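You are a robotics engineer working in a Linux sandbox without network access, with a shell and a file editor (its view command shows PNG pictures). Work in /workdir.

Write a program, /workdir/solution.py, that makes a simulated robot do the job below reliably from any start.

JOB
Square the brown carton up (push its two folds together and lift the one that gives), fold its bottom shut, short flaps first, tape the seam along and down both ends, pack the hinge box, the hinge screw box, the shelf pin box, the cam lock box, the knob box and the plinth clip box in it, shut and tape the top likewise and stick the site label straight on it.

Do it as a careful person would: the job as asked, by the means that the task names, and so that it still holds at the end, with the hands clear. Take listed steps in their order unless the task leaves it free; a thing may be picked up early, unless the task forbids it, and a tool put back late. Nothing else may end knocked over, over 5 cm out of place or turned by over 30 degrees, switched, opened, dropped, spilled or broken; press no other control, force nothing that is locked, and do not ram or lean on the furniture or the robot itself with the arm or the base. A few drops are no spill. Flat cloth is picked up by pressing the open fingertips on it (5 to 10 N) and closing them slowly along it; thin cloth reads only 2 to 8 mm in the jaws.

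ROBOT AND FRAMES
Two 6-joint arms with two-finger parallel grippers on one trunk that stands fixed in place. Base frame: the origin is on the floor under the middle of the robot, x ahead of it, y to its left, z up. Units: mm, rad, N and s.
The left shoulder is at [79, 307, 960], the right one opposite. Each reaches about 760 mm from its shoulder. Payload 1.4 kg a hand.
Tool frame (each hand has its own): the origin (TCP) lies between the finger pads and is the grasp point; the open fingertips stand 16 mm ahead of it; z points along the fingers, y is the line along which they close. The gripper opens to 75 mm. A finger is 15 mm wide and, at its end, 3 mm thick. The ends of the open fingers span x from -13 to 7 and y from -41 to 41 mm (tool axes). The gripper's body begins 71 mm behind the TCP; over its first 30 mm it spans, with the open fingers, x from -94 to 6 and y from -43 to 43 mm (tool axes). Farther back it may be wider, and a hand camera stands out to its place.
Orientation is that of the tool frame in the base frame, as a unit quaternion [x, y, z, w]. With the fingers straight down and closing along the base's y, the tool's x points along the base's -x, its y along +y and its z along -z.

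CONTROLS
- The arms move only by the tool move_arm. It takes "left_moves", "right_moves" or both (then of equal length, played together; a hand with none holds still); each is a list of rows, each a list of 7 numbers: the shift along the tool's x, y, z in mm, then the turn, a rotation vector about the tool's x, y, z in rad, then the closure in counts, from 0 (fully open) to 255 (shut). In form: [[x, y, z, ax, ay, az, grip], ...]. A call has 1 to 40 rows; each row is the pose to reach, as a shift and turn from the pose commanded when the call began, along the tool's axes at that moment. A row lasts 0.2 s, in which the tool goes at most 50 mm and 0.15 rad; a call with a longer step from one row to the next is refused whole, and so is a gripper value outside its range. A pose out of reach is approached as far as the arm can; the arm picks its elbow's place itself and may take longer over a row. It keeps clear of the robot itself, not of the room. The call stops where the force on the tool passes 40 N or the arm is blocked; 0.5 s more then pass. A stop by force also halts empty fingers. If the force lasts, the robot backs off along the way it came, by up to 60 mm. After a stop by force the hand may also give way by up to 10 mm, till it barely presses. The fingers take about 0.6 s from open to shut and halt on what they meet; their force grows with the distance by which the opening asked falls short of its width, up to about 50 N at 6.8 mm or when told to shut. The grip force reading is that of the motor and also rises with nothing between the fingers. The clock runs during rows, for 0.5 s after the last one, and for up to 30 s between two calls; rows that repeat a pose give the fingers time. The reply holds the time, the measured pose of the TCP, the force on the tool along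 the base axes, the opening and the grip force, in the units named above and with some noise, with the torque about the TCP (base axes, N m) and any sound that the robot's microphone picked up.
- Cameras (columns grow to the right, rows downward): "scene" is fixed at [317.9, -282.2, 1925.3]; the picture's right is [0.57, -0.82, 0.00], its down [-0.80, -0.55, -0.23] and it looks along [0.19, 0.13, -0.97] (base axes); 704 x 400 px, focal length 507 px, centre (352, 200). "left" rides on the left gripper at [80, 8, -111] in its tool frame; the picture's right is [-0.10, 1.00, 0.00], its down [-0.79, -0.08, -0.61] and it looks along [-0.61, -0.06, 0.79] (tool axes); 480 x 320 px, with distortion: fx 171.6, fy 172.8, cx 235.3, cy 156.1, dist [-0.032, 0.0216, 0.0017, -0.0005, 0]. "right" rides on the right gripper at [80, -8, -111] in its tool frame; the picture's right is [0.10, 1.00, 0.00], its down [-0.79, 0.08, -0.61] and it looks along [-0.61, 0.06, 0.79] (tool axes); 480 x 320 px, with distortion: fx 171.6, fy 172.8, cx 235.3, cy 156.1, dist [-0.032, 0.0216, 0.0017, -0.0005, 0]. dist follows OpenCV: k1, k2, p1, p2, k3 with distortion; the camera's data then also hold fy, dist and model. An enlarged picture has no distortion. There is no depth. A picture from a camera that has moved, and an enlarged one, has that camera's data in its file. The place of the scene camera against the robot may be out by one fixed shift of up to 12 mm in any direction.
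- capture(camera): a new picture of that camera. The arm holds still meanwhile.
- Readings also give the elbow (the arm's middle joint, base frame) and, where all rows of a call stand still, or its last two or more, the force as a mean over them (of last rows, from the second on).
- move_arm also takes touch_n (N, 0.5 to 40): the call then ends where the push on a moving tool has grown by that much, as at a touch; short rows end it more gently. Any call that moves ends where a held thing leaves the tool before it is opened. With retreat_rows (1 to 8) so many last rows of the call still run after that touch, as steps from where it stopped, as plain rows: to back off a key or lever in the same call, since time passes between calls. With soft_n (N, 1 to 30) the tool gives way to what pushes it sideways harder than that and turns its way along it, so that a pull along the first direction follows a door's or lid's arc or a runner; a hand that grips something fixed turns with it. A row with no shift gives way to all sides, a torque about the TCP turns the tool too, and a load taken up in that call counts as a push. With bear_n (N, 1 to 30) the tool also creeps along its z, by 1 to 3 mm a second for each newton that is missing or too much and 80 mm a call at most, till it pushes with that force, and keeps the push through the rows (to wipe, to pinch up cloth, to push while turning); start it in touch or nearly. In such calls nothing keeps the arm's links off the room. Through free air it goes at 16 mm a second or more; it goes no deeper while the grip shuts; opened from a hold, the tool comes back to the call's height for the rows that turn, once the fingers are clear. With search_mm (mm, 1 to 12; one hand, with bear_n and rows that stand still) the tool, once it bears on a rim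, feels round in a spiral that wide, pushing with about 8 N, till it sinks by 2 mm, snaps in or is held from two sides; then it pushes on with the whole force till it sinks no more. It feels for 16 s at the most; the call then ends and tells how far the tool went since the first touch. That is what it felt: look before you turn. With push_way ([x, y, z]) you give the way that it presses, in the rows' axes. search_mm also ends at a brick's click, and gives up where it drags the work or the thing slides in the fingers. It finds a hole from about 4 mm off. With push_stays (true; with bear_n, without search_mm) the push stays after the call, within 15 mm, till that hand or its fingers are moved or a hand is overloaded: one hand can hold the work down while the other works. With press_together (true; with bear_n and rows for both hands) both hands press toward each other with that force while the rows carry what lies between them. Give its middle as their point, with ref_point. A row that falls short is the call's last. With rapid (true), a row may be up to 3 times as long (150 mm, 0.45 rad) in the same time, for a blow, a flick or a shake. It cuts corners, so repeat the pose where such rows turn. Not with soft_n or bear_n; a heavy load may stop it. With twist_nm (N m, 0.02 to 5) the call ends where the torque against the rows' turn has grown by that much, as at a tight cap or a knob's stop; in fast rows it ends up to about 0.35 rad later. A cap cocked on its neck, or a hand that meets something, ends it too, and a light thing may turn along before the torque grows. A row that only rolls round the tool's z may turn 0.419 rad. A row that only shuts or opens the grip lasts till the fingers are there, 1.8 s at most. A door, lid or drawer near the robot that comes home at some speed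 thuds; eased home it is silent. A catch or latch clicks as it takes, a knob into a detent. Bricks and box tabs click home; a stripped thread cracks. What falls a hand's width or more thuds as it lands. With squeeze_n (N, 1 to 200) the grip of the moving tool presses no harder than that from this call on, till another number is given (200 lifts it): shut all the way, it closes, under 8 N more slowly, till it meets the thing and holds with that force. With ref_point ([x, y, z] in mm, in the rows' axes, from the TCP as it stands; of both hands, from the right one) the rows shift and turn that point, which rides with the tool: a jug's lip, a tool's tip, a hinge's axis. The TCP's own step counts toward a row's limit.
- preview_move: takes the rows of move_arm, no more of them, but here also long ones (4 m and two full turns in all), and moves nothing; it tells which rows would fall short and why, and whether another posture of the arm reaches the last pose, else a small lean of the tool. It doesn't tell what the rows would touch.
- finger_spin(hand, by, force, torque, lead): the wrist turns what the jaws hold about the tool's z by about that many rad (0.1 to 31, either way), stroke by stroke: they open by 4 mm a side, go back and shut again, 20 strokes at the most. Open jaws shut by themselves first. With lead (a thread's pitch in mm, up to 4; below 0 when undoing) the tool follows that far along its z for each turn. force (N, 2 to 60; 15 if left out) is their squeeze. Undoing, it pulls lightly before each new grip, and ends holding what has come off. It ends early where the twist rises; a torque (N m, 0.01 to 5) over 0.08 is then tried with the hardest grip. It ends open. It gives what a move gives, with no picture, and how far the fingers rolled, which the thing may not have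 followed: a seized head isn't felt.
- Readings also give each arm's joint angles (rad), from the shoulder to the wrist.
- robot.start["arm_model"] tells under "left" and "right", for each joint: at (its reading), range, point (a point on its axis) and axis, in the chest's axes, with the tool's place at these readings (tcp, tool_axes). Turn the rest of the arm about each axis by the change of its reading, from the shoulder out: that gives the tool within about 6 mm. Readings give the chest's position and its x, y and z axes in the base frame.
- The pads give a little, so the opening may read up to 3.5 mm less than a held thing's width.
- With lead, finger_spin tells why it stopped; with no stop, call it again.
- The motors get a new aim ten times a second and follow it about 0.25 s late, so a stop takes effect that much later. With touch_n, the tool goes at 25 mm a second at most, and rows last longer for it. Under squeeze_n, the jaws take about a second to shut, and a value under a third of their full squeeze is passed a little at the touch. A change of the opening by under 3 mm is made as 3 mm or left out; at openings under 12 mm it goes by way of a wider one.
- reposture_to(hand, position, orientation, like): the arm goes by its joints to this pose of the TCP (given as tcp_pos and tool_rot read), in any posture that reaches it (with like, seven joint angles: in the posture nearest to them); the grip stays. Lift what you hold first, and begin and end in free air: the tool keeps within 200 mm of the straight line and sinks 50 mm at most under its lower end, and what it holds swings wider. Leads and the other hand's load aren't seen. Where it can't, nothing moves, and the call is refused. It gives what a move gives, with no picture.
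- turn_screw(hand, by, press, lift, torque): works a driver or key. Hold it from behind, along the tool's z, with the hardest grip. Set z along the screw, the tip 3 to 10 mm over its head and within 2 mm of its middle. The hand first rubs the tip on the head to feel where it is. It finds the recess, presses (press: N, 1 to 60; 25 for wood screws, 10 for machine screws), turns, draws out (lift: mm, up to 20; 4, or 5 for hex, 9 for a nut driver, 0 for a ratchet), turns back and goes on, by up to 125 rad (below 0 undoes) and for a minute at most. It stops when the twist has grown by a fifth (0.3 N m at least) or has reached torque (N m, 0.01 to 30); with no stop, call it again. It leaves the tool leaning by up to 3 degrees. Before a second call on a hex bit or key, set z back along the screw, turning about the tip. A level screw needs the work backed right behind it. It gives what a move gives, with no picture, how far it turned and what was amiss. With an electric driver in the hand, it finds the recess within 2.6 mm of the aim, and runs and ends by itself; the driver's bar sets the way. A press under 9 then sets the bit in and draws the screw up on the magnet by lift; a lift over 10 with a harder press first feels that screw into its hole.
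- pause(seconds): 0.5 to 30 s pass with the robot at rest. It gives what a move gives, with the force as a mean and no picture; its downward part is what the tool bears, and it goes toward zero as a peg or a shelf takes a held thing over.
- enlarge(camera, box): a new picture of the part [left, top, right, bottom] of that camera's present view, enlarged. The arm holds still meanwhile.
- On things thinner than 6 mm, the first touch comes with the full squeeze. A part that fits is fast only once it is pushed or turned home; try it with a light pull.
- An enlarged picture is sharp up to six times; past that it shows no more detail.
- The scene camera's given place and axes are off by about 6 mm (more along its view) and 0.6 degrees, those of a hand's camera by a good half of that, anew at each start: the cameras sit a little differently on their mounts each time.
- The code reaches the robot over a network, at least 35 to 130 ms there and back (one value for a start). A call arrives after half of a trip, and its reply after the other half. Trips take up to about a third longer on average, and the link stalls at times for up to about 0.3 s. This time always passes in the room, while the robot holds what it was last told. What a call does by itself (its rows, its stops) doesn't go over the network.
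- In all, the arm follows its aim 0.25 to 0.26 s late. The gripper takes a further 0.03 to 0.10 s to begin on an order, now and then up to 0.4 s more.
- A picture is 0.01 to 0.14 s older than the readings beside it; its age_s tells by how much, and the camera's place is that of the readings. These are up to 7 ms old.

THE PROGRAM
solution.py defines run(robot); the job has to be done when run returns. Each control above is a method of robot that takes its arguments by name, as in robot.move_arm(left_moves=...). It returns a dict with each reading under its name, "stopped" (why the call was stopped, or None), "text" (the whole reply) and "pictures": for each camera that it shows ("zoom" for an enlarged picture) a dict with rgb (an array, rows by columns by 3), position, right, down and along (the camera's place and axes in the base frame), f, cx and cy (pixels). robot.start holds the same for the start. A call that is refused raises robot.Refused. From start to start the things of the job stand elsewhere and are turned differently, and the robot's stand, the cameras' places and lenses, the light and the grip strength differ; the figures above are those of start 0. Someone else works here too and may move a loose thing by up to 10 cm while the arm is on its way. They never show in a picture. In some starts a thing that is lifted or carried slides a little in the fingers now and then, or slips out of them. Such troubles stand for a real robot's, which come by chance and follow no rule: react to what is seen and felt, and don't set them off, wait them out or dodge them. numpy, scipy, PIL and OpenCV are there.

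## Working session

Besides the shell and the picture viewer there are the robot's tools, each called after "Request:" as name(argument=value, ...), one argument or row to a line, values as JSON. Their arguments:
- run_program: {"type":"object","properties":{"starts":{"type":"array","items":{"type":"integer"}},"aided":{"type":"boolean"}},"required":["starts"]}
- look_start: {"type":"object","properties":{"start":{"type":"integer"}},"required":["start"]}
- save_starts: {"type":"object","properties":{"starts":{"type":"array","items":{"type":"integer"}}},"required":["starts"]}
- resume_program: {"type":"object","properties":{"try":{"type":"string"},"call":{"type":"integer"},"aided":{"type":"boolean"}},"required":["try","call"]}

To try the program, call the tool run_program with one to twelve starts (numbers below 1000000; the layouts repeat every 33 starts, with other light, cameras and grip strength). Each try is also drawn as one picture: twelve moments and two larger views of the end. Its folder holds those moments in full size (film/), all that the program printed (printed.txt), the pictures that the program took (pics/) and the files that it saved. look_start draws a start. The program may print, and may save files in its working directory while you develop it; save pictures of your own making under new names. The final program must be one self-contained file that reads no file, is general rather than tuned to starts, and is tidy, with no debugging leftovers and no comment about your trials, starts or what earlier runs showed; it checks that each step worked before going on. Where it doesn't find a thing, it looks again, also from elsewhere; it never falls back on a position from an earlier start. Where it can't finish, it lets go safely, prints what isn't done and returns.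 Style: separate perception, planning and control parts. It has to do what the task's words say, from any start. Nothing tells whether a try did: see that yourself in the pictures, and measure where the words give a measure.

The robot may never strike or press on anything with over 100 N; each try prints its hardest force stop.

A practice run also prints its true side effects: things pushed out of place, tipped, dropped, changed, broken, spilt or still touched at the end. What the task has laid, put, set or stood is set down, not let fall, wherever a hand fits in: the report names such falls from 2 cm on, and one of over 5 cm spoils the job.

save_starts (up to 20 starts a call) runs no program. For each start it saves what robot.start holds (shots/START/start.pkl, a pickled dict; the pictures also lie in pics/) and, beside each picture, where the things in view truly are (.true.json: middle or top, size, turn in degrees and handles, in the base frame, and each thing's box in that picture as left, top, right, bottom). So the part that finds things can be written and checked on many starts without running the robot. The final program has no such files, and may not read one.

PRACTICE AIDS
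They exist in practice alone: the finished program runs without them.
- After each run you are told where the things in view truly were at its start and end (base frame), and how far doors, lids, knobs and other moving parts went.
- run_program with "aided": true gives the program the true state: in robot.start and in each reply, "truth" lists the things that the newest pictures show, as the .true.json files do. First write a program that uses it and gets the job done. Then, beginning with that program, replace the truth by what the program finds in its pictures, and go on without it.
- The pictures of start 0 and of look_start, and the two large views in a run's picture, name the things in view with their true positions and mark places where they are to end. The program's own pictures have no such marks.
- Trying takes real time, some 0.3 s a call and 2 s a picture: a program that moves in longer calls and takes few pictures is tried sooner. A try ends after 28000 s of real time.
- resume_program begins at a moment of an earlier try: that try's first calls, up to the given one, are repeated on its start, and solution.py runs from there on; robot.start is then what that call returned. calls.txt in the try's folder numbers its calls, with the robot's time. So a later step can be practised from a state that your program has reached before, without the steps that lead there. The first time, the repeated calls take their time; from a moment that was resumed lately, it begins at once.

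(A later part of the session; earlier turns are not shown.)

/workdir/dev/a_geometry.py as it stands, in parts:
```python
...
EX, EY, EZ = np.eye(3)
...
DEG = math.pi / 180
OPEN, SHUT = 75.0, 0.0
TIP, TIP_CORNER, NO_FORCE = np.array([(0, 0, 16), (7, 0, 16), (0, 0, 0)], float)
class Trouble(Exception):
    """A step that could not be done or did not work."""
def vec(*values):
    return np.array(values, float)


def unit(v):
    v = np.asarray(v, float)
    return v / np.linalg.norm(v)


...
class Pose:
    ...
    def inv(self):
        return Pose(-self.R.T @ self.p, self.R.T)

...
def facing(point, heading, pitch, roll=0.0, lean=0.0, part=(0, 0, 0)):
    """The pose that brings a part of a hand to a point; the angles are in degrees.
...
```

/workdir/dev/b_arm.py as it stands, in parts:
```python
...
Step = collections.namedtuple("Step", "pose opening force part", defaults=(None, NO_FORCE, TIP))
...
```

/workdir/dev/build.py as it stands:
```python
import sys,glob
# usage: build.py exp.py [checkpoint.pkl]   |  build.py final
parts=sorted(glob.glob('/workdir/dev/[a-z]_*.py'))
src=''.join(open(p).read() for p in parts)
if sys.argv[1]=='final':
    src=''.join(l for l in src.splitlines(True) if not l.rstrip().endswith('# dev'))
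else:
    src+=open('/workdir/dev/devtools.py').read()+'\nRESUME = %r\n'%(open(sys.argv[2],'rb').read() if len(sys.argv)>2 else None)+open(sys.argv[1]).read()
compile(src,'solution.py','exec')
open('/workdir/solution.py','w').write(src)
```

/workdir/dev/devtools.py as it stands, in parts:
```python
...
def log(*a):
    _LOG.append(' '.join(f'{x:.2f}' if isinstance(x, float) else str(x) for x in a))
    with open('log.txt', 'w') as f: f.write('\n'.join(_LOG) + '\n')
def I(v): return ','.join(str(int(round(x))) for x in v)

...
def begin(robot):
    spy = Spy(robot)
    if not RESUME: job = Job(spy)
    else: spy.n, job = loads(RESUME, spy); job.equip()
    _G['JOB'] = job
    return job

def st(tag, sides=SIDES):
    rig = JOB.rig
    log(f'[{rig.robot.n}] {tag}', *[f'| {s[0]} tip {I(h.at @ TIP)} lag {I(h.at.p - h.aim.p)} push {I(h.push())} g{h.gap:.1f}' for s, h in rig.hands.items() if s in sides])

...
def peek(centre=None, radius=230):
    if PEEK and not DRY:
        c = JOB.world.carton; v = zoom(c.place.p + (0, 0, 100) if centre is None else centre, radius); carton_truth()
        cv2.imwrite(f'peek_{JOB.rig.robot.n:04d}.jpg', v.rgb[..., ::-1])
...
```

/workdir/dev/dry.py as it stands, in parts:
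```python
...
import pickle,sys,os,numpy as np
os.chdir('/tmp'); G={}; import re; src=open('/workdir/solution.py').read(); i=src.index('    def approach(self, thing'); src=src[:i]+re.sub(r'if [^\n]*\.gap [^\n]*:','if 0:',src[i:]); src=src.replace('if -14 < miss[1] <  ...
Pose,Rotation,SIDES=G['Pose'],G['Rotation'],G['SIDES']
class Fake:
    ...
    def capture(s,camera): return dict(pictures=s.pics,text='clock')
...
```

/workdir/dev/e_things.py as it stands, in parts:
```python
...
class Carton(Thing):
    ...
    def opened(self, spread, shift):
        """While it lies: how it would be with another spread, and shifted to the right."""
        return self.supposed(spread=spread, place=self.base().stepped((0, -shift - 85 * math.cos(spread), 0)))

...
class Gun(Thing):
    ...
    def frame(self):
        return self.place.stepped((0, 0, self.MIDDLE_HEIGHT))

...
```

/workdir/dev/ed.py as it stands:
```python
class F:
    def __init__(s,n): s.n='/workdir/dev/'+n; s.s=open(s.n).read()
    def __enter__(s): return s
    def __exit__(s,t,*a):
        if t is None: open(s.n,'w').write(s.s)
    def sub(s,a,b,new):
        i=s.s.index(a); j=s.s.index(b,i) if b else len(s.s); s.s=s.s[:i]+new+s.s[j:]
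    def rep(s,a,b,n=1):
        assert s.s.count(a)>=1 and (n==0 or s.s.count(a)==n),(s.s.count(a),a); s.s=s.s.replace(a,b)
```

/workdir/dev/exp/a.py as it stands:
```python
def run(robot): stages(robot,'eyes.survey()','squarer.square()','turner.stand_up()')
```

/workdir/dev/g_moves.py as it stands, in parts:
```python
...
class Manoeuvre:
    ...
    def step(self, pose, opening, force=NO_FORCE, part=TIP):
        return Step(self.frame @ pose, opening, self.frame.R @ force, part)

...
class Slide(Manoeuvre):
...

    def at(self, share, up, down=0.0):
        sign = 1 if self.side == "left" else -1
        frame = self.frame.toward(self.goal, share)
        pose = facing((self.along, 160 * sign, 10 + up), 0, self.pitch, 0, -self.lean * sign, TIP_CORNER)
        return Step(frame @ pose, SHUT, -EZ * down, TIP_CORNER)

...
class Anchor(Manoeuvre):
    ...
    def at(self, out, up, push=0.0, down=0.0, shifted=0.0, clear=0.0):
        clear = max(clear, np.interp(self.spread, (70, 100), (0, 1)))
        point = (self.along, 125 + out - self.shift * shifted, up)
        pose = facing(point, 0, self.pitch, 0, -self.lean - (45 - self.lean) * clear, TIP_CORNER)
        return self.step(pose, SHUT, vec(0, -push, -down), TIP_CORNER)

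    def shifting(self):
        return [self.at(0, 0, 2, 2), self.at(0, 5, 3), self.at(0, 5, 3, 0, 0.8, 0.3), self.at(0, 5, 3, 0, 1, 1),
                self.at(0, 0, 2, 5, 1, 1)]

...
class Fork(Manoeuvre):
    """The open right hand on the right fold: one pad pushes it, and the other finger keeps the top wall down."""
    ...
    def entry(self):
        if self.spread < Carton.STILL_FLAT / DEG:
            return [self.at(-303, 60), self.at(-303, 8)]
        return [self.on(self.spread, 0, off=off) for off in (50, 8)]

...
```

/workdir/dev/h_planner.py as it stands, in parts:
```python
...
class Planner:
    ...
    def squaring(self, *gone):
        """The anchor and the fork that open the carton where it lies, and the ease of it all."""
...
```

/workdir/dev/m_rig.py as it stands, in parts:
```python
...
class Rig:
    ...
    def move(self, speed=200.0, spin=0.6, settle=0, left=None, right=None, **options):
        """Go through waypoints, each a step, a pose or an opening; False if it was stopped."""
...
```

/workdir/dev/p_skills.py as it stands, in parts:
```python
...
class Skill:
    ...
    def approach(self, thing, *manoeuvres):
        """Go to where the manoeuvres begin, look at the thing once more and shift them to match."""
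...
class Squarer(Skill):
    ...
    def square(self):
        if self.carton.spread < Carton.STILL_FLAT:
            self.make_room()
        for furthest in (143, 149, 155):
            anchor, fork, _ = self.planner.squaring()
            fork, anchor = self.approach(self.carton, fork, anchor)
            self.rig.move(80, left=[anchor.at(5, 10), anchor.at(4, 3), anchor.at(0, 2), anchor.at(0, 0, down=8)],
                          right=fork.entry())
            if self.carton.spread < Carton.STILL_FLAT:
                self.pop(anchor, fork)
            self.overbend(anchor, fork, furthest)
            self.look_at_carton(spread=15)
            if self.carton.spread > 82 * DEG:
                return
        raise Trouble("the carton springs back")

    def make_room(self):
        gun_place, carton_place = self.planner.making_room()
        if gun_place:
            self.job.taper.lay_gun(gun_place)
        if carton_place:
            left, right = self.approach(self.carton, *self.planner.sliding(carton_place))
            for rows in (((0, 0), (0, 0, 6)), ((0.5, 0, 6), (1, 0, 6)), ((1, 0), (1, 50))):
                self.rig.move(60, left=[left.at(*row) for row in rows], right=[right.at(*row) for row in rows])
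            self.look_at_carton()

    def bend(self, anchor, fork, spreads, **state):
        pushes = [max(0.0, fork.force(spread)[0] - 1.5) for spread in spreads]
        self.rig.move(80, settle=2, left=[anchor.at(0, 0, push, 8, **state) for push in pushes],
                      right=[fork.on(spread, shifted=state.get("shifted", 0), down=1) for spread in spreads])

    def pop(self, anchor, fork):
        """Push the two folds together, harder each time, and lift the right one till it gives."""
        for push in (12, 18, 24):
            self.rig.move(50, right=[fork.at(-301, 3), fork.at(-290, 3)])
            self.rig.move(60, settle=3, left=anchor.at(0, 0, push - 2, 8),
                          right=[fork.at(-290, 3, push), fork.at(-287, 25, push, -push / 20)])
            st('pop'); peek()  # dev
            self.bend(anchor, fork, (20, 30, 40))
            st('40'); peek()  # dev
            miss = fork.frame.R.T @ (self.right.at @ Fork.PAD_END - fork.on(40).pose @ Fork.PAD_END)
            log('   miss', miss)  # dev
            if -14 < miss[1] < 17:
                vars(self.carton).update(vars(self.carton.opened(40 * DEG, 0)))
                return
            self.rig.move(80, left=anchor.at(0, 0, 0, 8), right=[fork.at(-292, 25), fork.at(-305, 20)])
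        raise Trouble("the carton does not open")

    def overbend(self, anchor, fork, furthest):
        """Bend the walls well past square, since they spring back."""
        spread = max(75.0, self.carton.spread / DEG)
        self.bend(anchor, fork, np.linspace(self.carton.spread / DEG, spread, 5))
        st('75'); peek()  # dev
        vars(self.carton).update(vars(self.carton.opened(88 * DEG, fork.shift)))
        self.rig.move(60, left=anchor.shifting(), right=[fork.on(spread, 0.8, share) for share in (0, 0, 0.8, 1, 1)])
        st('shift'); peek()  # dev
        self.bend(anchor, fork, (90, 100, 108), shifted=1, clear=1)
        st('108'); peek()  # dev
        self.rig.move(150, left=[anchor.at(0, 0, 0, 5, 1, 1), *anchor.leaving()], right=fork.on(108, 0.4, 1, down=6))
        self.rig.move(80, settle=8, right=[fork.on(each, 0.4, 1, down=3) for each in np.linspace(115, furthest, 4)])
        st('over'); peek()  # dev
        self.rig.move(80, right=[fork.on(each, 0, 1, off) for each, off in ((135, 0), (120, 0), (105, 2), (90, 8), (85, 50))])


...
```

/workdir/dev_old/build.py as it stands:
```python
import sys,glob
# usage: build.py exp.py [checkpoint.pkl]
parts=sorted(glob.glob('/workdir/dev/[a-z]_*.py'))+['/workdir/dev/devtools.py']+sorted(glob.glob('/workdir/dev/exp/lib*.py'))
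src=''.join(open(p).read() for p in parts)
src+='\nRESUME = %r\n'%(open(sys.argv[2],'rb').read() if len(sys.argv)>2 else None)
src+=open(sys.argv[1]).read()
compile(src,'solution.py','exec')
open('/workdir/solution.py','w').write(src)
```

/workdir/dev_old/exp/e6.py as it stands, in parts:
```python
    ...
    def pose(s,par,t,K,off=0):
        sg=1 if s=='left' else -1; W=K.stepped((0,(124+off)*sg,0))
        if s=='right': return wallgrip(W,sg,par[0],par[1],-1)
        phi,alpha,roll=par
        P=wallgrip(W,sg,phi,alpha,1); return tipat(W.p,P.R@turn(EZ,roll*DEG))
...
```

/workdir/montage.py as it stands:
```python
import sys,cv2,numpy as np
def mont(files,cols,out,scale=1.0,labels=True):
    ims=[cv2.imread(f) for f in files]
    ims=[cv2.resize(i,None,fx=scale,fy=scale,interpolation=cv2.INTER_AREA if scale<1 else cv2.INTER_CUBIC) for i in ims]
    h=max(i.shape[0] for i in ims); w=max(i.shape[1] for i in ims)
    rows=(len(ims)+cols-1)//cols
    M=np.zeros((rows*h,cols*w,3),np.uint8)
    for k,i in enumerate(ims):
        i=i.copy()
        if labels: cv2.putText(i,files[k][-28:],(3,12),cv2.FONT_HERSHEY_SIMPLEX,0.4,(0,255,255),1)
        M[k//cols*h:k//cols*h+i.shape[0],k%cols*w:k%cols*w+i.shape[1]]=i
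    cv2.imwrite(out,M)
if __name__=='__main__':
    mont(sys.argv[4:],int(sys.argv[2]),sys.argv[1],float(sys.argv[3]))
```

Request:
run_program(
  starts=[0,7,18],
  aided=true,
)

```text
start 0: the program ran to its end; ended at 154 s after 98 calls; force stops 2, the hardest at 40 N; side effects: none; picture: runs/052_start0/film.png
truly, at the start (base frame, mm): hinge box middle [407.0, 112.0, 758.0], turned -112.0 degrees; brown carton inside top [500.0, -270.0, 828.0], turned -90.0 degrees; hinge screw box middle [386.0, -28.0, 756.0], turned 164.0 degrees; shelf pin box middle [461.0, -96.0, 754.0], turned -159.0 degrees; cam lock box middle [628.0, 78.0, 757.0], turned -86.0 degrees; knob box middle [531.0, 67.0, 759.0], turned -2.0 degrees; plinth clip box middle [542.0, -88.0, 757.0], turned -89.0 degrees; site label middle [665.0, -25.0, 815.0], turned -90.0 degrees; brown carton left bottom flap middle [455.0, -235.0, 749.0], turned to 0.0 degrees (shut 90.0, open 0.0); brown carton front bottom flap middle [451.0, -270.0, 742.0], turned to 0.0 degrees (shut 90.0, open 0.0); brown carton left wall middle [545.0, -235.0, 749.0], turned to 2.0 degrees (shut 90.0, open 0.0); brown carton back bottom flap middle [451.0, -440.0, 752.0], turned to 0.0 degrees (shut 90.0, open 0.0); brown carton back wall middle [545.0, -440.0, 752.0], turned to 178.0 degrees (shut 90.0, open 0.0); brown carton left top flap middle [635.0, -235.0, 749.0], turned to 0.0 degrees (shut 90.0, open 0.0); brown carton front top flap middle [639.0, -270.0, 742.0], turned to 0.0 degrees (shut 90.0, open 0.0)
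truly, at the end (base frame, mm): brown carton middle [555.0, -318.0, 742.0], turned -86.0 degrees; hinge box middle [407.0, 112.0, 758.0], turned -112.0 degrees; brown carton inside top [511.0, -321.0, 828.0], turned -86.0 degrees; hinge screw box middle [386.0, -28.0, 756.0], turned 164.0 degrees; shelf pin box middle [460.0, -82.0, 754.0], turned -156.0 degrees; cam lock box middle [628.0, 78.0, 757.0], turned -86.0 degrees; knob box middle [531.0, 67.0, 759.0], turned -2.0 degrees; plinth clip box middle [544.0, -84.0, 757.0], turned -92.0 degrees; site label middle [665.0, -25.0, 815.0], turned -90.0 degrees; brown carton back bottom flap middle [474.0, -494.0, 751.0], turned to 0.4 degrees (shut 90.0, open 0.0); label feeder middle [691.0, -25.0, 777.0], turned -90.0 degrees; brown carton back wall middle [568.0, -488.0, 752.0], turned to 178.0 degrees (shut 90.0, open 0.0); brown carton front bottom flap middle [462.0, -325.0, 742.0], turned to 0.0 degrees (shut 90.0, open 0.0); brown carton left wall middle [553.0, -283.0, 749.0], turned to 2.0 degrees (shut 90.0, open 0.0); brown carton left bottom flap middle [463.0, -290.0, 748.0], turned to 0.3 degrees (shut 90.0, open 0.0); brown carton left top flap middle [643.0, -277.0, 749.0], turned to -0.7 degrees (shut 90.0, open 0.0)
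truly, parts that move: brown carton left bottom flap turns from 90 (shut) to 0 (open) degrees: 0 at the start, 0 to 0.4 on the way, 0.3 at the end; brown carton front bottom flap turns from 90 (shut) to 0 (open) degrees: 0 at the start, -0.1 to 0 on the way, 0 at the end; brown carton left wall turns from 90 (shut) to 0 (open) degrees: 2 at the start, 2 to 2.1 on the way, 2 at the end; brown carton back bottom flap turns from 90 (shut) to 0 (open) degrees: 0 at the start, 0 to 0.5 on the way, 0.4 at the end; brown carton back wall turns from 90 (shut) to 0 (open) degrees: 178 at the start, 177.9 to 178 on the way, 178 at the end; brown carton left top flap turns from 90 (shut) to 0 (open) degrees: 0 at the start, -0.7 to 0 on the way, -0.7 at the end; brown carton front top flap turns from 90 (shut) to 0 (open) degrees: 0 at the start, 0 to 0.3 on the way, 0.3 at the end; brown carton back top flap turns from 90 (shut) to 0 (open) degrees: 0 at the start, 0 to 0.3 on the way, 0.3 at the end

start 7: the program ran to its end; ended at 153 s after 87 calls; force stops 0; side effects: none; picture: runs/052_start7/film.png
truly, at the start (base frame, mm): brown carton middle [411.0, -120.0, 742.0], turned -90.0 degrees; hinge box middle [405.0, 319.0, 758.0], turned -64.0 degrees; brown carton inside top [366.0, -120.0, 828.0], turned -90.0 degrees; hinge screw box middle [342.0, 158.0, 756.0], turned 165.0 degrees; shelf pin box middle [289.0, 64.0, 754.0], turned 177.0 degrees; cam lock box middle [524.0, 317.0, 757.0], turned -144.0 degrees; knob box middle [295.0, 280.0, 759.0], turned 122.0 degrees; plinth clip box middle [437.0, 108.0, 757.0], turned -72.0 degrees; site label middle [580.0, 127.0, 815.0], turned -111.0 degrees; brown carton left bottom flap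 middle [321.0, -84.0, 749.0], turned to 0.0 degrees (shut 90.0, open 0.0); brown carton front bottom flap middle [317.0, -119.0, 742.0], turned to 0.0 degrees (shut 90.0, open 0.0); brown carton left wall middle [411.0, -85.0, 749.0], turned to 2.0 degrees (shut 90.0, open 0.0); brown carton back bottom flap middle [316.0, -289.0, 752.0], turned to 0.0 degrees (shut 90.0, open 0.0); brown carton left top flap middle [501.0, -86.0, 749.0], turned to 0.0 degrees (shut 90.0, open 0.0); brown carton front top flap middle [505.0, -121.0, 742.0], turned to 0.0 degrees (shut 90.0, open 0.0); brown carton back wall middle [410.0, -290.0, 752.0], turned to 178.0 degrees (shut 90.0, open 0.0)
truly, at the end (base frame, mm): brown carton middle [412.0, -111.0, 742.0], turned -91.0 degrees; hinge box middle [405.0, 319.0, 758.0], turned -64.0 degrees; brown carton inside top [367.0, -111.0, 829.0], turned -91.0 degrees; hinge screw box middle [342.0, 158.0, 756.0], turned 165.0 degrees; shelf pin box middle [289.0, 64.0, 754.0], turned 177.0 degrees; cam lock box middle [524.0, 317.0, 757.0], turned -144.0 degrees; knob box middle [295.0, 280.0, 759.0], turned 122.0 degrees; plinth clip box middle [437.0, 108.0, 757.0], turned -72.0 degrees; site label middle [580.0, 127.0, 815.0], turned -111.0 degrees; brown carton right wall middle [410.0, -316.0, 745.0], turned to 2.0 degrees (shut 90.0, open 0.0); brown carton left wall middle [412.0, -76.0, 749.0], turned to 2.0 degrees (shut 90.0, open 0.0); brown carton back wall middle [410.0, -281.0, 752.0], turned to 178.0 degrees (shut 90.0, open 0.0); brown carton right bottom flap middle [320.0, -315.0, 745.0], turned to -0.0 degrees (shut 90.0, open 0.0); brown carton left top flap middle [502.0, -77.0, 748.0], turned to 0.3 degrees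 (shut 90.0, open 0.0); brown carton left bottom flap middle [322.0, -75.0, 748.0], turned to 0.3 degrees (shut 90.0, open 0.0); red tape gun middle [453.0, -515.0, 769.0], turned 1.0 degrees
truly, parts that move: brown carton left bottom flap turns from 90 (shut) to 0 (open) degrees: 0 at the start, 0 to 0.3 on the way, 0.3 at the end; brown carton front bottom flap turns from 90 (shut) to 0 (open) degrees: 0 at the start, 0 to 0 on the way, 0 at the end; brown carton left wall turns from 90 (shut) to 0 (open) degrees: 2 at the start, 2 to 12.6 on the way, 2 at the end; brown carton back bottom flap turns from 90 (shut) to 0 (open) degrees: 0 at the start, 0 to 0.4 on the way, 0.4 at the end; brown carton left top flap turns from 90 (shut) to 0 (open) degrees: 0 at the start, 0 to 0.3 on the way, 0.3 at the end; brown carton front top flap turns from 90 (shut) to 0 (open) degrees: 0 at the start, 0 to 0 on the way, 0 at the end; brown carton back wall turns from 90 (shut) to 0 (open) degrees: 178 at the start, 167.4 to 178 on the way, 178 at the end; brown carton back top flap turns from 90 (shut) to 0 (open) degrees: 0 at the start, 0 to 0.4 on the way, 0.4 at the end

start 18: the program ran to its end; ended at 192 s after 107 calls; force stops 0; side effects: none; picture: runs/052_start18/film.png
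truly, at the start (base frame, mm): brown carton middle [341.0, -184.0, 742.0], turned -97.0 degrees; hinge box middle [475.0, 243.0, 758.0], turned 13.0 degrees; brown carton inside top [297.0, -179.0, 828.0], turned -97.0 degrees; hinge screw box middle [308.0, 283.0, 756.0], turned -134.0 degrees; shelf pin box middle [281.0, 28.0, 754.0], turned -76.0 degrees; cam lock box middle [323.0, 178.0, 757.0], turned -85.0 degrees; knob box middle [421.0, 137.0, 759.0], turned -129.0 degrees; plinth clip box middle [428.0, -1.0, 757.0], turned 60.0 degrees; site label middle [550.0, 93.0, 815.0], turned -85.0 degrees; brown carton left wall middle [346.0, -149.0, 749.0], turned to 2.0 degrees (shut 90.0, open 0.0); brown carton front top flap middle [435.0, -196.0, 742.0], turned to 0.0 degrees (shut 90.0, open 0.0); brown carton left top flap middle [435.0, -161.0, 749.0], turned to 0.0 degrees (shut 90.0, open 0.0); brown carton back wall middle [320.0, -353.0, 752.0], turned to 178.0 degrees (shut 90.0, open 0.0); brown carton back top flap middle [413.0, -365.0, 752.0], turned to 0.0 degrees (shut 90.0, open 0.0); brown carton front bottom flap middle [248.0, -172.0, 742.0], turned to 0.0 degrees (shut 90.0, open 0.0); brown carton left bottom flap middle [257.0, -138.0, 749.0], turned to 0.0 degrees (shut 90.0, open 0.0)
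truly, at the end (base frame, mm): brown carton middle [362.0, -190.0, 742.0], turned -96.0 degrees; hinge box middle [475.0, 243.0, 758.0], turned 13.0 degrees; brown carton inside top [317.0, -186.0, 829.0], turned -96.0 degrees; hinge screw box middle [308.0, 283.0, 756.0], turned -134.0 degrees; shelf pin box middle [281.0, 28.0, 754.0], turned -76.0 degrees; cam lock box middle [323.0, 178.0, 757.0], turned -85.0 degrees; knob box middle [421.0, 137.0, 759.0], turned -129.0 degrees; plinth clip box middle [428.0, -1.0, 757.0], turned 60.0 degrees; site label middle [550.0, 93.0, 815.0], turned -85.0 degrees; brown carton right wall middle [341.0, -394.0, 745.0], turned to 2.0 degrees (shut 90.0, open 0.0); brown carton left wall middle [365.0, -155.0, 749.0], turned to 2.0 degrees (shut 90.0, open 0.0); brown carton back wall middle [344.0, -359.0, 752.0], turned to 178.0 degrees (shut 90.0, open 0.0); brown carton right bottom flap middle [251.0, -385.0, 745.0], turned to 0.1 degrees (shut 90.0, open 0.0); brown carton left bottom flap middle [276.0, -146.0, 748.0], turned to 0.3 degrees (shut 90.0, open 0.0); brown carton right top flap middle [430.0, -403.0, 745.0], turned to 0.0 degrees (shut 90.0, open 0.0); brown carton left top flap middle [455.0, -164.0, 748.0], turned to 0.3 degrees (shut 90.0, open 0.0)
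truly, parts that move: brown carton left wall turns from 90 (shut) to 0 (open) degrees: 2 at the start, 2 to 2 on the way, 2 at the end; brown carton front top flap turns from 90 (shut) to 0 (open) degrees: 0 at the start, 0 to 0 on the way, 0 at the end; brown carton left top flap turns from 90 (shut) to 0 (open) degrees: 0 at the start, 0 to 0.3 on the way, 0.3 at the end; brown carton back wall turns from 90 (shut) to 0 (open) degrees: 178 at the start, 178 to 178 on the way, 178 at the end; brown carton back top flap turns from 90 (shut) to 0 (open) degrees: 0 at the start, 0 to 0.4 on the way, 0.3 at the end; brown carton front bottom flap turns from 90 (shut) to 0 (open) degrees: 0 at the start, 0 to 0 on the way, -0 at the end; brown carton left bottom flap turns from 90 (shut) to 0 (open) degrees: 0 at the start, 0 to 0.3 on the way, 0.3 at the end; brown carton back bottom flap turns from 90 (shut) to 0 (open) degrees: 0 at the start, -0.1 to 0.4 on the way, -0.1 at the end
```

```bash
cd /workdir; cat > dev/m.sh <<'E'
#!/bin/bash
# m.sh start pattern [cols] [scale] [run]
cd /workdir; R=$(ls -d runs/${5:-*}_start$1 | tail -1); python3 montage.py /tmp/m.png ${3:-4} ${4:-0.5} $(eval ls $R/$2)
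E
cat > dev/l.sh <<'E'
#!/bin/bash
cd /workdir; N=$(ls -d runs/* | tail -1 | cut -d_ -f1); for R in ${N}_*; do echo "## $R"; grep -v "${1:-^$}" $R/log.txt | tail -${2:-200} | cut -c1-210; tail -4 $R/printed.txt; done
E
chmod +x dev/*.sh; dev/l.sh truth; dev/m.sh 0 'peek_*.jpg' 3
```

```text
## runs/052_start0
== checkpoint survey call 63 t107
plan Fork(64) 1.00
plan Anchor(55 22) 0.97
[68]  saw carton by srl [0.69, 0.8, 0.8, 0.8] at 546,-352/-0 moved -1,0/0.1 spread 3 flaps 0,0,0,0
[71] pop | l tip 512,-146,742 lag 37,32,18 push 0,-9,-7 g0.0 | r tip 508,-506,771 lag 15,-74,-5 push -1,11,1 g75.0
[73] 40 | l tip 513,-140,740 lag 32,-4,41 push 0,-4,-8 g0.0 | r tip 512,-493,843 lag 12,-53,3 push 0,8,0 g75.0
   miss [ -1.9 -13.1  -5.8]
[75] 75 | l tip 514,-130,739 lag 32,-13,49 push 1,-4,-9 g0.0 | r tip 533,-453,919 lag 30,-78,24 push -1,12,-4 g75.0
   !! 77 stopped in row 15 (left hand): the force on the tool passed its limit at 40 N (the readings are from after the stop)
[77] shift | l tip 527,-147,745 lag 0,0,0 push 0,0,0 g0.0 | r tip 520,-489,909 lag 12,-37,9 push -1,6,-2 g75.0
   !! 79 stopped in row 4 (left hand): the force on the tool passed its limit at 40 N (the readings are from after the stop)
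[79] 108 | l tip 527,-161,742 lag 0,0,0 push 0,0,0 g0.0 | r tip 516,-466,904 lag 10,-40,5 push -1,6,-1 g75.0
[82] over | l tip 520,-66,871 lag 0,-2,-3 push -1,2,2 g0.0 | r tip 523,-366,821 lag 22,-52,-8 push -5,8,7 g75.0
[87]  saw carton by srl [0.28, 0.29, 0.29, 0.13] FAILED
[90]  saw carton by srl [0.26, 0.3, 0.3, 0.18] FAILED
[94]  saw carton by srl [0.28, 0.31, 0.32, 0.1] FAILED
[98]  saw carton by srl [0.28, 0.34, 0.35, 0.12] FAILED
TROUBLE the carton is not to be seen
## runs/052_start18
== checkpoint survey call 63 t110
plan GunCarry(75) 1.00
[66]  saw tape gun by sr [0.52, 0.9, 0.9, 0.89] at 452,-583/15 moved 0,-1/1.5
[69] laid | r tip 402,-649,759 lag -13,3,-14 push 0,0,-1 g21.8
[72]  saw tape gun by sr [0.53, 0.92, 0.91, 0.91] at 451,-613/16 moved -1,-1/1.5
plan Slide(80 10 -40) 1.00
plan Slide(80 10 0) 1.00
[77]  saw carton by srl [0.68, 0.86, 0.86, 0.86] at 331,-267/-7 moved 0,0/-0.2 spread 3 flaps 0,0,0,0
[83]  saw carton by srl [0.67, 0.84, 0.85, 0.85] at 350,-281/-6 moved 20,-14/1.3 spread 3 flaps 0,-2,3,1
plan Fork(88) 1.00
plan Anchor(55 22) 0.89
[88]  saw carton by srl [0.66, 0.8, 0.8, 0.81] at 351,-281/-6 moved 0,0/0.0 spread 3 flaps 0,-3,3,2
[91] pop | l tip 374,-71,746 lag 27,32,4 push 1,-13,-11 g0.0 | r tip 332,-436,773 lag 13,-55,-15 push 1,11,2 g75.0
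[93] 40 | l tip 374,-69,745 lag 25,-5,27 push 2,-7,-11 g0.0 | r tip 344,-426,842 lag 10,-45,-5 push 0,9,0 g75.0
   miss [  8.9 -17.3  -3.4]
[97] pop | l tip 373,-73,747 lag 32,68,-23 push 1,-18,-11 g0.0 | r tip 332,-434,776 lag 19,-82,-22 push 2,17,-1 g75.0
[99] 40 | l tip 374,-69,745 lag 25,-5,27 push 2,-7,-11 g0.0 | r tip 344,-426,844 lag 10,-45,-4 push 0,9,-1 g75.0
   miss [  8.7 -17.3  -2.3]
[103] pop | l tip 373,-75,748 lag 41,100,-53 push 1,-25,-12 g0.0 | r tip 330,-432,775 lag 23,-107,-38 push 3,23,0 g75.0
[105] 40 | l tip 373,-69,745 lag 25,-5,27 push 2,-7,-11 g0.0 | r tip 344,-426,843 lag 11,-45,-5 push 0,9,-1 g75.0
   miss [  9.1 -17.6  -2.8]
TROUBLE the carton does not open
## runs/052_start7
== checkpoint survey call 63 t110
plan Fork(72) 1.00
plan Anchor(85 22) 0.86
[68]  saw carton by srl [0.71, 0.89, 0.89, 0.89] at 412,-201/0 moved 0,0/-0.0 spread 2 flaps 0,0,0,0
[71] pop | l tip 416,11,743 lag 3,36,5 push 0,-11,-9 g0.0 | r tip 405,-354,775 lag 17,-50,-9 push 0,10,1 g74.9
[73] 40 | l tip 417,13,742 lag 8,7,19 push 0,-5,-9 g0.0 | r tip 413,-344,844 lag 15,-43,-2 push 0,9,-1 g74.9
   miss [  1.5 -15.6  -2.4]
[77] pop | l tip 416,9,743 lag 2,66,-13 push 0,-16,-8 g0.0 | r tip 404,-352,774 lag 29,-77,-18 push -1,16,2 g75.3
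[79] 40 | l tip 417,13,742 lag 8,7,19 push 0,-5,-9 g0.0 | r tip 412,-345,844 lag 13,-43,-2 push 0,9,-1 g74.9
   miss [  0.2 -16.   -2.7]
[83] pop | l tip 416,7,744 lag 3,93,-33 push 0,-22,-8 g0.0 | r tip 401,-350,775 lag 38,-100,-28 push 0,22,1 g75.3
[85] 40 | l tip 417,13,742 lag 8,7,19 push 0,-5,-9 g0.0 | r tip 410,-343,843 lag 11,-42,-3 push 0,9,0 g74.9
   miss [ -1.9 -14.3  -3.8]
TROUBLE the carton does not open
```

View /tmp/m.png

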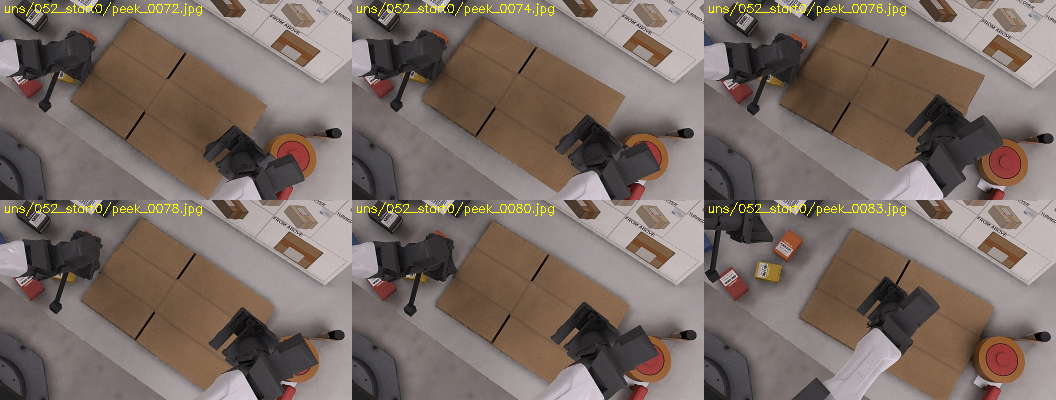

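```bash
cd /workdir/dev
cat > exp/b.py <<'E'
def run(robot):
    job=begin(robot); S=job.squarer; rig=job.rig; R=rig.right
    anchor,fork,_=job.planner.squaring(); fork,anchor=S.approach(S.carton,fork,anchor)
    def ang():
        rig.robot.capture(camera='scene'); T=rig.robot.truth
        n=[n for n in rig.robot.fresh if n.endswith('wall')][0]
        return T[n]['now'] if 'back' not in n else round(180-T[n]['now'],1)
    rig.move(80,left=[anchor.at(5,10),anchor.at(4,3),anchor.at(0,2),anchor.at(0,0,down=8)])
    for op,h in ((75,7),(75,8.5),(75,10),(75,11.5),(0,6),(0,7.5),(0,9),(0,10.5),(75,13)):
        part=vec(7,-op/2,16)
        def H(y,z,f=0,up=0): return fork.step(facing((fork.along-7,y,z),0,fork.pitch,0,14,part),op,vec(0,f,up),part)
        tip=lambda: fork.frame.inv()@(R.at@part)
        rig.move(40,settle=2,right=[H(-308,20),H(-308,10),H(-308,-4)]); z0=tip()[2]
        rig.move(40,settle=2,right=H(-303,z0+h)); e=tip()[2]-z0-h
        rig.move(30,settle=2,right=H(-282,z0+h-e)); _,y,z=tip(); out=[]
        rig.move(60,left=anchor.at(0,0,7,8),right=H(y,z,9))
        for f in (9,13,18,24):
            rig.move(60,settle=5,left=anchor.at(0,0,f-2,8),right=H(y,z+22,f,0.5-f*22/410))
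            a=ang(); out.append(f'{f}N:{a} ({I(tip()[1:])})')
            if a>4 or tip()[1]>y+25: break
        log(op,h,'z0',z0,'e',e,'met',y,z-z0,*out)
        rig.move(200,settle=3,left=[anchor.at(0,0,3,8),anchor.at(0,0,0,8)],right=[H(y,z+3,3),H(y-25,15)])
        rig.move(80,left=[anchor.at(0,2),anchor.at(-3,2),anchor.at(0,0,down=8)])
E
python3 build.py exp/b.py ../runs/052_start7/cp_survey.pkl
```

```text
(no output)
```

Request:
resume_program(
  try="052_start7",
  call=63,
  aided=true,
)

```text
start 7: the program ran to its end; ended at 256 s after 94 calls; force stops 0; side effects: site carton is still touched; picture: runs/053_start7/film.png
truly, at the start (base frame, mm): brown carton middle [411.0, -120.0, 742.0], turned -90.0 degrees; hinge box middle [405.0, 319.0, 758.0], turned -64.0 degrees; brown carton inside top [366.0, -120.0, 828.0], turned -90.0 degrees; hinge screw box middle [342.0, 158.0, 756.0], turned 165.0 degrees; shelf pin box middle [289.0, 64.0, 754.0], turned 177.0 degrees; cam lock box middle [524.0, 317.0, 757.0], turned -144.0 degrees; knob box middle [295.0, 280.0, 759.0], turned 122.0 degrees; plinth clip box middle [437.0, 108.0, 757.0], turned -72.0 degrees; site label middle [580.0, 127.0, 815.0], turned -111.0 degrees; brown carton left bottom flap middle [321.0, -84.0, 749.0], turned to 0.0 degrees (shut 90.0, open 0.0); brown carton front bottom flap middle [317.0, -119.0, 742.0], turned to 0.0 degrees (shut 90.0, open 0.0); brown carton left wall middle [411.0, -85.0, 749.0], turned to 2.0 degrees (shut 90.0, open 0.0); brown carton back bottom flap middle [316.0, -289.0, 752.0], turned to 0.0 degrees (shut 90.0, open 0.0); brown carton left top flap middle [501.0, -86.0, 749.0], turned to 0.0 degrees (shut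 90.0, open 0.0); brown carton front top flap middle [505.0, -121.0, 742.0], turned to 0.0 degrees (shut 90.0, open 0.0); brown carton back wall middle [410.0, -290.0, 752.0], turned to 178.0 degrees (shut 90.0, open 0.0)
truly, at the end (base frame, mm): brown carton middle [410.0, -116.0, 742.0], turned -92.0 degrees; hinge box middle [405.0, 319.0, 758.0], turned -64.0 degrees; brown carton inside top [365.0, -115.0, 829.0], turned -92.0 degrees; hinge screw box middle [342.0, 158.0, 756.0], turned 165.0 degrees; shelf pin box middle [289.0, 64.0, 754.0], turned 177.0 degrees; cam lock box middle [524.0, 317.0, 757.0], turned -144.0 degrees; knob box middle [295.0, 280.0, 759.0], turned 122.0 degrees; plinth clip box middle [437.0, 108.0, 757.0], turned -72.0 degrees; site label middle [580.0, 127.0, 815.0], turned -111.0 degrees; brown carton right wall middle [401.0, -321.0, 744.0], turned to 2.0 degrees (shut 90.0, open 0.0); brown carton left wall middle [411.0, -81.0, 750.0], turned to 2.0 degrees (shut 90.0, open 0.0); brown carton back wall middle [403.0, -286.0, 751.0], turned to 178.0 degrees (shut 90.0, open 0.0); brown carton right top flap middle [491.0, -324.0, 744.0], turned to -0.0 degrees (shut 90.0, open 0.0); brown carton left top flap middle [501.0, -84.0, 750.0], turned to 0.0 degrees (shut 90.0, open 0.0); brown carton right bottom flap middle [312.0, -317.0, 744.0], turned to -0.0 degrees (shut 90.0, open 0.0); brown carton left bottom flap middle [321.0, -77.0, 750.0], turned to 0.0 degrees (shut 90.0, open 0.0)
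truly, parts that move: brown carton left bottom flap turns from 90 (shut) to 0 (open) degrees: 0 at the start, 0 to 0 on the way, 0 at the end; brown carton front bottom flap turns from 90 (shut) to 0 (open) degrees: 0 at the start, 0 to 0 on the way, 0 at the end; brown carton left wall turns from 90 (shut) to 0 (open) degrees: 2 at the start, 2 to 9.9 on the way, 2 at the end; brown carton back bottom flap turns from 90 (shut) to 0 (open) degrees: 0 at the start, 0 to 0.2 on the way, 0.2 at the end; brown carton left top flap turns from 90 (shut) to 0 (open) degrees: 0 at the start, 0 to 0 on the way, 0 at the end; brown carton front top flap turns from 90 (shut) to 0 (open) degrees: 0 at the start, 0 to 0 on the way, 0 at the end; brown carton back wall turns from 90 (shut) to 0 (open) degrees: 178 at the start, 170.1 to 178 on the way, 178 at the end; brown carton back top flap turns from 90 (shut) to 0 (open) degrees: 0 at the start, 0 to 0.2 on the way, 0.2 at the end
```

```bash
/workdir/dev/l.sh
```

```text
## runs/053_start7
plan Fork(72) 1.00
plan Anchor(85 22) 0.86
[68]  saw carton by srl [0.71, 0.9, 0.9, 0.9] at 411,-201/0 moved 0,0/-0.0 spread 2 flaps 0,0,0,0
75 7 z0 2.08 e -2.60 met -285.30 9.20 9N:2.0 (-276,30) 13N:9.5 (-272,33)
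75 8.50 z0 1.98 e -2.39 met -281.92 8.37 9N:2.4 (-275,29) 13N:8.7 (-273,31)
75 10 z0 2.07 e -1.75 met -282.13 10.62 9N:2.0 (-276,30) 13N:8.7 (-274,32)
75 11.50 z0 2.12 e -1.31 met -281.79 12.01 9N:2.0 (-231,33)
0 6 z0 2.00 e -2.64 met -285.10 6.57 9N:2.0 (-280,29) 13N:2.4 (-279,30) 18N:9.6 (-276,31)
0 7.50 z0 1.88 e 0.45 met -285.26 6.83 9N:2.0 (-280,29) 13N:9.9 (-278,32)
0 9 z0 1.71 e -2.25 met -285.77 8.90 9N:2.2 (-281,28) 13N:9.2 (-278,32)
0 10.50 z0 1.90 e -2.76 met -285.70 10.17 9N:2.0 (-281,33) 13N:9.4 (-278,34)
75 13 z0 2.08 e -2.11 met -284.22 13.09 9N:2.0 (-235,33)
```

```bash
cd /workdir/dev; python3 - <<'E'
from ed import F
with F('p_skills.py') as f:
    f.sub('    def pop(self','    def overbend(','''    def pop(self, anchor, fork):
        """Push the two folds together, harder each time, and lift the right one till it gives."""
        for height, push in ((9.0, 17), (8.0, 22), (10.0, 26)):
            _, y, z = self.meet_fold(fork, height)
            self.rig.move(60, left=anchor.at(0, 0, 7, 9), right=fork.at(y, z, 9))
            flat = self.span()
            self.rig.move(60, settle=5, left=[anchor.at(0, 0, each - 1, 10) for each in (9, push)],
                          right=[fork.at(y, z + 24, each, 0.5 - each / 18) for each in (9, push)])
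            st('pop'); peek()  # dev
            self.bend(anchor, fork, (20, 30, 40))
            st('40'); peek(); log('   span', flat, flat - self.span())  # dev
            if 13 < flat - self.span() < 40:
                vars(self.carton).update(vars(self.carton.opened(40 * DEG, 0)))
                return
            self.rig.move(80, left=anchor.at(0, 0, 0, 8), right=[fork.at(-288, 40), fork.at(-308, 30)])
            self.rig.move(80, left=anchor.landing()[1:])
        raise Trouble("the carton does not open")

    def span(self):
        return np.linalg.norm(self.right.at @ Fork.PAD_END - self.left.at @ TIP_CORNER)

    def meet_fold(self, fork, height):
        """Feel for the table, then bring the fingertip against the fold at this height; returns where it is."""
        def tip_after(*points):
            self.rig.move(40, settle=2, right=[fork.at(*point) for point in points])
            return fork.frame.inv() @ self.right.at @ Fork.PAD_END

        wanted = tip_after((-306, 8), (-306, -5))[2] + height
        aimed = 2 * wanted - tip_after((-306, wanted), (-297, wanted))[2]
        return tip_after((-280, aimed))

''')
    f.rep("left=[anchor.at(5, 10), anchor.at(4, 3), anchor.at(0, 2), anchor.at(0, 0, down=8)],\n                          right","left=anchor.landing(), right")
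    f.rep("((0.5, 0, 6), (1, 0, 6))","((0, 0, 6, 1.7), (1, 0, 6, 1.7), (1, 0, 6))")
with F('g_moves.py') as f:
    f.rep('''    def shifting(self):''','''    def landing(self):
        return [self.at(5, 10), self.at(4, 4), self.at(0, 3), self.at(0, 0, down=8)]

    def shifting(self):''')
    f.rep("def at(self, share, up, down=0.0):","def at(self, share, up, down=0.0, drag=0.0):")
    f.rep("Step(frame @ pose, SHUT, -EZ * down, TIP_CORNER)","Step(frame @ pose, SHUT, unit(self.goal @ pose.p - self.frame @ pose.p) * drag - EZ * down, TIP_CORNER)")
    f.rep("[self.at(-303, 60), self.at(-303, 8)]","[self.at(-306, 60), self.at(-306, 8)]")
with F('dry.py') as f: f.rep("if -14 < miss[1] < 17","if 13 < flat - self.span() < 40")
E
python3 build.py exp/a.py; timeout 200 python3 dry.py 18
```

```text
plan GunCarry(75) 1.00
plan Slide(80 10 -40) 1.00
plan Slide(80 10 0) 1.00
plan Fork(88) 1.00
plan Anchor(65 22) 0.95
plan StandUp(30 75 -90) -1.00
TROUBLE the right hand has no room for its work
dry ok 64 s
```

Request:
run_program(
  starts=[0,7],
  aided=true,
)

```text
start 0: the program ran to its end; ended at 178 s after 99 calls; force stops 0; side effects: none; picture: runs/054_start0/film.png
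truly, at the start (base frame, mm): hinge box middle [407.0, 112.0, 758.0], turned -112.0 degrees; brown carton inside top [500.0, -270.0, 828.0], turned -90.0 degrees; hinge screw box middle [386.0, -28.0, 756.0], turned 164.0 degrees; shelf pin box middle [461.0, -96.0, 754.0], turned -159.0 degrees; cam lock box middle [628.0, 78.0, 757.0], turned -86.0 degrees; knob box middle [531.0, 67.0, 759.0], turned -2.0 degrees; plinth clip box middle [542.0, -88.0, 757.0], turned -89.0 degrees; site label middle [665.0, -25.0, 815.0], turned -90.0 degrees; brown carton left bottom flap middle [455.0, -235.0, 749.0], turned to 0.0 degrees (shut 90.0, open 0.0); brown carton front bottom flap middle [451.0, -270.0, 742.0], turned to 0.0 degrees (shut 90.0, open 0.0); brown carton left wall middle [545.0, -235.0, 749.0], turned to 2.0 degrees (shut 90.0, open 0.0); brown carton back bottom flap middle [451.0, -440.0, 752.0], turned to 0.0 degrees (shut 90.0, open 0.0); brown carton back wall middle [545.0, -440.0, 752.0], turned to 178.0 degrees (shut 90.0, open 0.0); brown carton left top flap middle [635.0, -235.0, 749.0], turned to 0.0 degrees (shut 90.0, open 0.0); brown carton front top flap middle [639.0, -270.0, 742.0], turned to 0.0 degrees (shut 90.0, open 0.0)
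truly, at the end (base frame, mm): hinge box middle [407.0, 112.0, 758.0], turned -112.0 degrees; brown carton inside top [486.0, -260.0, 829.0], turned -90.0 degrees; hinge screw box middle [386.0, -28.0, 756.0], turned 164.0 degrees; shelf pin box middle [458.0, -90.0, 754.0], turned -157.0 degrees; cam lock box middle [628.0, 78.0, 757.0], turned -86.0 degrees; knob box middle [531.0, 67.0, 759.0], turned -2.0 degrees; plinth clip box middle [542.0, -88.0, 757.0], turned -89.0 degrees; site label middle [665.0, -25.0, 815.0], turned -90.0 degrees; brown carton right wall middle [531.0, -465.0, 745.0], turned to 2.0 degrees (shut 90.0, open 0.0); brown carton left wall middle [530.0, -225.0, 749.0], turned to 2.0 degrees (shut 90.0, open 0.0); brown carton left bottom flap middle [440.0, -225.0, 748.0], turned to 0.2 degrees (shut 90.0, open 0.0); brown carton right bottom flap middle [441.0, -465.0, 745.0], turned to 0.0 degrees (shut 90.0, open 0.0); brown carton back wall middle [531.0, -430.0, 752.0], turned to 178.0 degrees (shut 90.0, open 0.0); brown carton back bottom flap middle [437.0, -430.0, 751.0], turned to 0.4 degrees (shut 90.0, open 0.0); brown carton front bottom flap middle [437.0, -260.0, 742.0], turned to 0.1 degrees (shut 90.0, open 0.0); red tape gun middle [563.0, -666.0, 769.0], turned 2.0 degrees
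truly, parts that move: brown carton left bottom flap turns from 90 (shut) to 0 (open) degrees: 0 at the start, 0 to 0.2 on the way, 0.2 at the end; brown carton front bottom flap turns from 90 (shut) to 0 (open) degrees: 0 at the start, 0 to 0.3 on the way, 0.1 at the end; brown carton left wall turns from 90 (shut) to 0 (open) degrees: 2 at the start, 2 to 13 on the way, 2 at the end; brown carton back bottom flap turns from 90 (shut) to 0 (open) degrees: 0 at the start, 0 to 0.4 on the way, 0.4 at the end; brown carton back wall turns from 90 (shut) to 0 (open) degrees: 178 at the start, 167 to 178 on the way, 178 at the end; brown carton left top flap turns from 90 (shut) to 0 (open) degrees: 0 at the start, 0 to 0.3 on the way, 0.3 at the end; brown carton front top flap turns from 90 (shut) to 0 (open) degrees: 0 at the start, 0 to 0 on the way, 0 at the end; brown carton back top flap turns from 90 (shut) to 0 (open) degrees: 0 at the start, 0 to 0.4 on the way, 0.4 at the end

start 7: the program ran to its end; ended at 172 s after 99 calls; force stops 0; side effects: none; picture: runs/054_start7/film.png
truly, at the start (base frame, mm): brown carton middle [411.0, -120.0, 742.0], turned -90.0 degrees; hinge box middle [405.0, 319.0, 758.0], turned -64.0 degrees; brown carton inside top [366.0, -120.0, 828.0], turned -90.0 degrees; hinge screw box middle [342.0, 158.0, 756.0], turned 165.0 degrees; shelf pin box middle [289.0, 64.0, 754.0], turned 177.0 degrees; cam lock box middle [524.0, 317.0, 757.0], turned -144.0 degrees; knob box middle [295.0, 280.0, 759.0], turned 122.0 degrees; plinth clip box middle [437.0, 108.0, 757.0], turned -72.0 degrees; site label middle [580.0, 127.0, 815.0], turned -111.0 degrees; brown carton left bottom flap middle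 [321.0, -84.0, 749.0], turned to 0.0 degrees (shut 90.0, open 0.0); brown carton front bottom flap middle [317.0, -119.0, 742.0], turned to 0.0 degrees (shut 90.0, open 0.0); brown carton left wall middle [411.0, -85.0, 749.0], turned to 2.0 degrees (shut 90.0, open 0.0); brown carton back bottom flap middle [316.0, -289.0, 752.0], turned to 0.0 degrees (shut 90.0, open 0.0); brown carton left top flap middle [501.0, -86.0, 749.0], turned to 0.0 degrees (shut 90.0, open 0.0); brown carton front top flap middle [505.0, -121.0, 742.0], turned to 0.0 degrees (shut 90.0, open 0.0); brown carton back wall middle [410.0, -290.0, 752.0], turned to 178.0 degrees (shut 90.0, open 0.0)
truly, at the end (base frame, mm): brown carton middle [406.0, -113.0, 742.0], turned -93.0 degrees; hinge box middle [405.0, 319.0, 758.0], turned -64.0 degrees; brown carton inside top [362.0, -110.0, 828.0], turned -93.0 degrees; hinge screw box middle [342.0, 158.0, 756.0], turned 165.0 degrees; shelf pin box middle [289.0, 64.0, 754.0], turned 177.0 degrees; cam lock box middle [524.0, 317.0, 757.0], turned -144.0 degrees; knob box middle [295.0, 280.0, 759.0], turned 122.0 degrees; plinth clip box middle [437.0, 108.0, 757.0], turned -72.0 degrees; site label middle [580.0, 127.0, 815.0], turned -111.0 degrees; brown carton right wall middle [395.0, -317.0, 745.0], turned to 2.0 degrees (shut 90.0, open 0.0); brown carton left wall middle [408.0, -77.0, 749.0], turned to 2.0 degrees (shut 90.0, open 0.0); brown carton back wall middle [397.0, -282.0, 752.0], turned to 178.0 degrees (shut 90.0, open 0.0); brown carton right top flap middle [485.0, -322.0, 745.0], turned to -0.0 degrees (shut 90.0, open 0.0); brown carton left top flap middle [498.0, -82.0, 749.0], turned to 0.1 degrees (shut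 90.0, open 0.0); brown carton left bottom flap middle [318.0, -73.0, 749.0], turned to 0.1 degrees (shut 90.0, open 0.0); brown carton right bottom flap middle [305.0, -312.0, 745.0], turned to -0.0 degrees (shut 90.0, open 0.0)
truly, parts that move: brown carton left bottom flap turns from 90 (shut) to 0 (open) degrees: 0 at the start, -0.1 to 0.1 on the way, 0.1 at the end; brown carton front bottom flap turns from 90 (shut) to 0 (open) degrees: 0 at the start, 0 to 0 on the way, 0 at the end; brown carton left wall turns from 90 (shut) to 0 (open) degrees: 2 at the start, 2 to 13.3 on the way, 2 at the end; brown carton back bottom flap turns from 90 (shut) to 0 (open) degrees: 0 at the start, 0 to 0.2 on the way, 0.2 at the end; brown carton left top flap turns from 90 (shut) to 0 (open) degrees: 0 at the start, -0.1 to 0.1 on the way, 0.1 at the end; brown carton front top flap turns from 90 (shut) to 0 (open) degrees: 0 at the start, 0 to 0.4 on the way, 0.2 at the end; brown carton back wall turns from 90 (shut) to 0 (open) degrees: 178 at the start, 166.7 to 178 on the way, 178 at the end; brown carton back top flap turns from 90 (shut) to 0 (open) degrees: 0 at the start, 0 to 0.4 on the way, 0.4 at the end
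```

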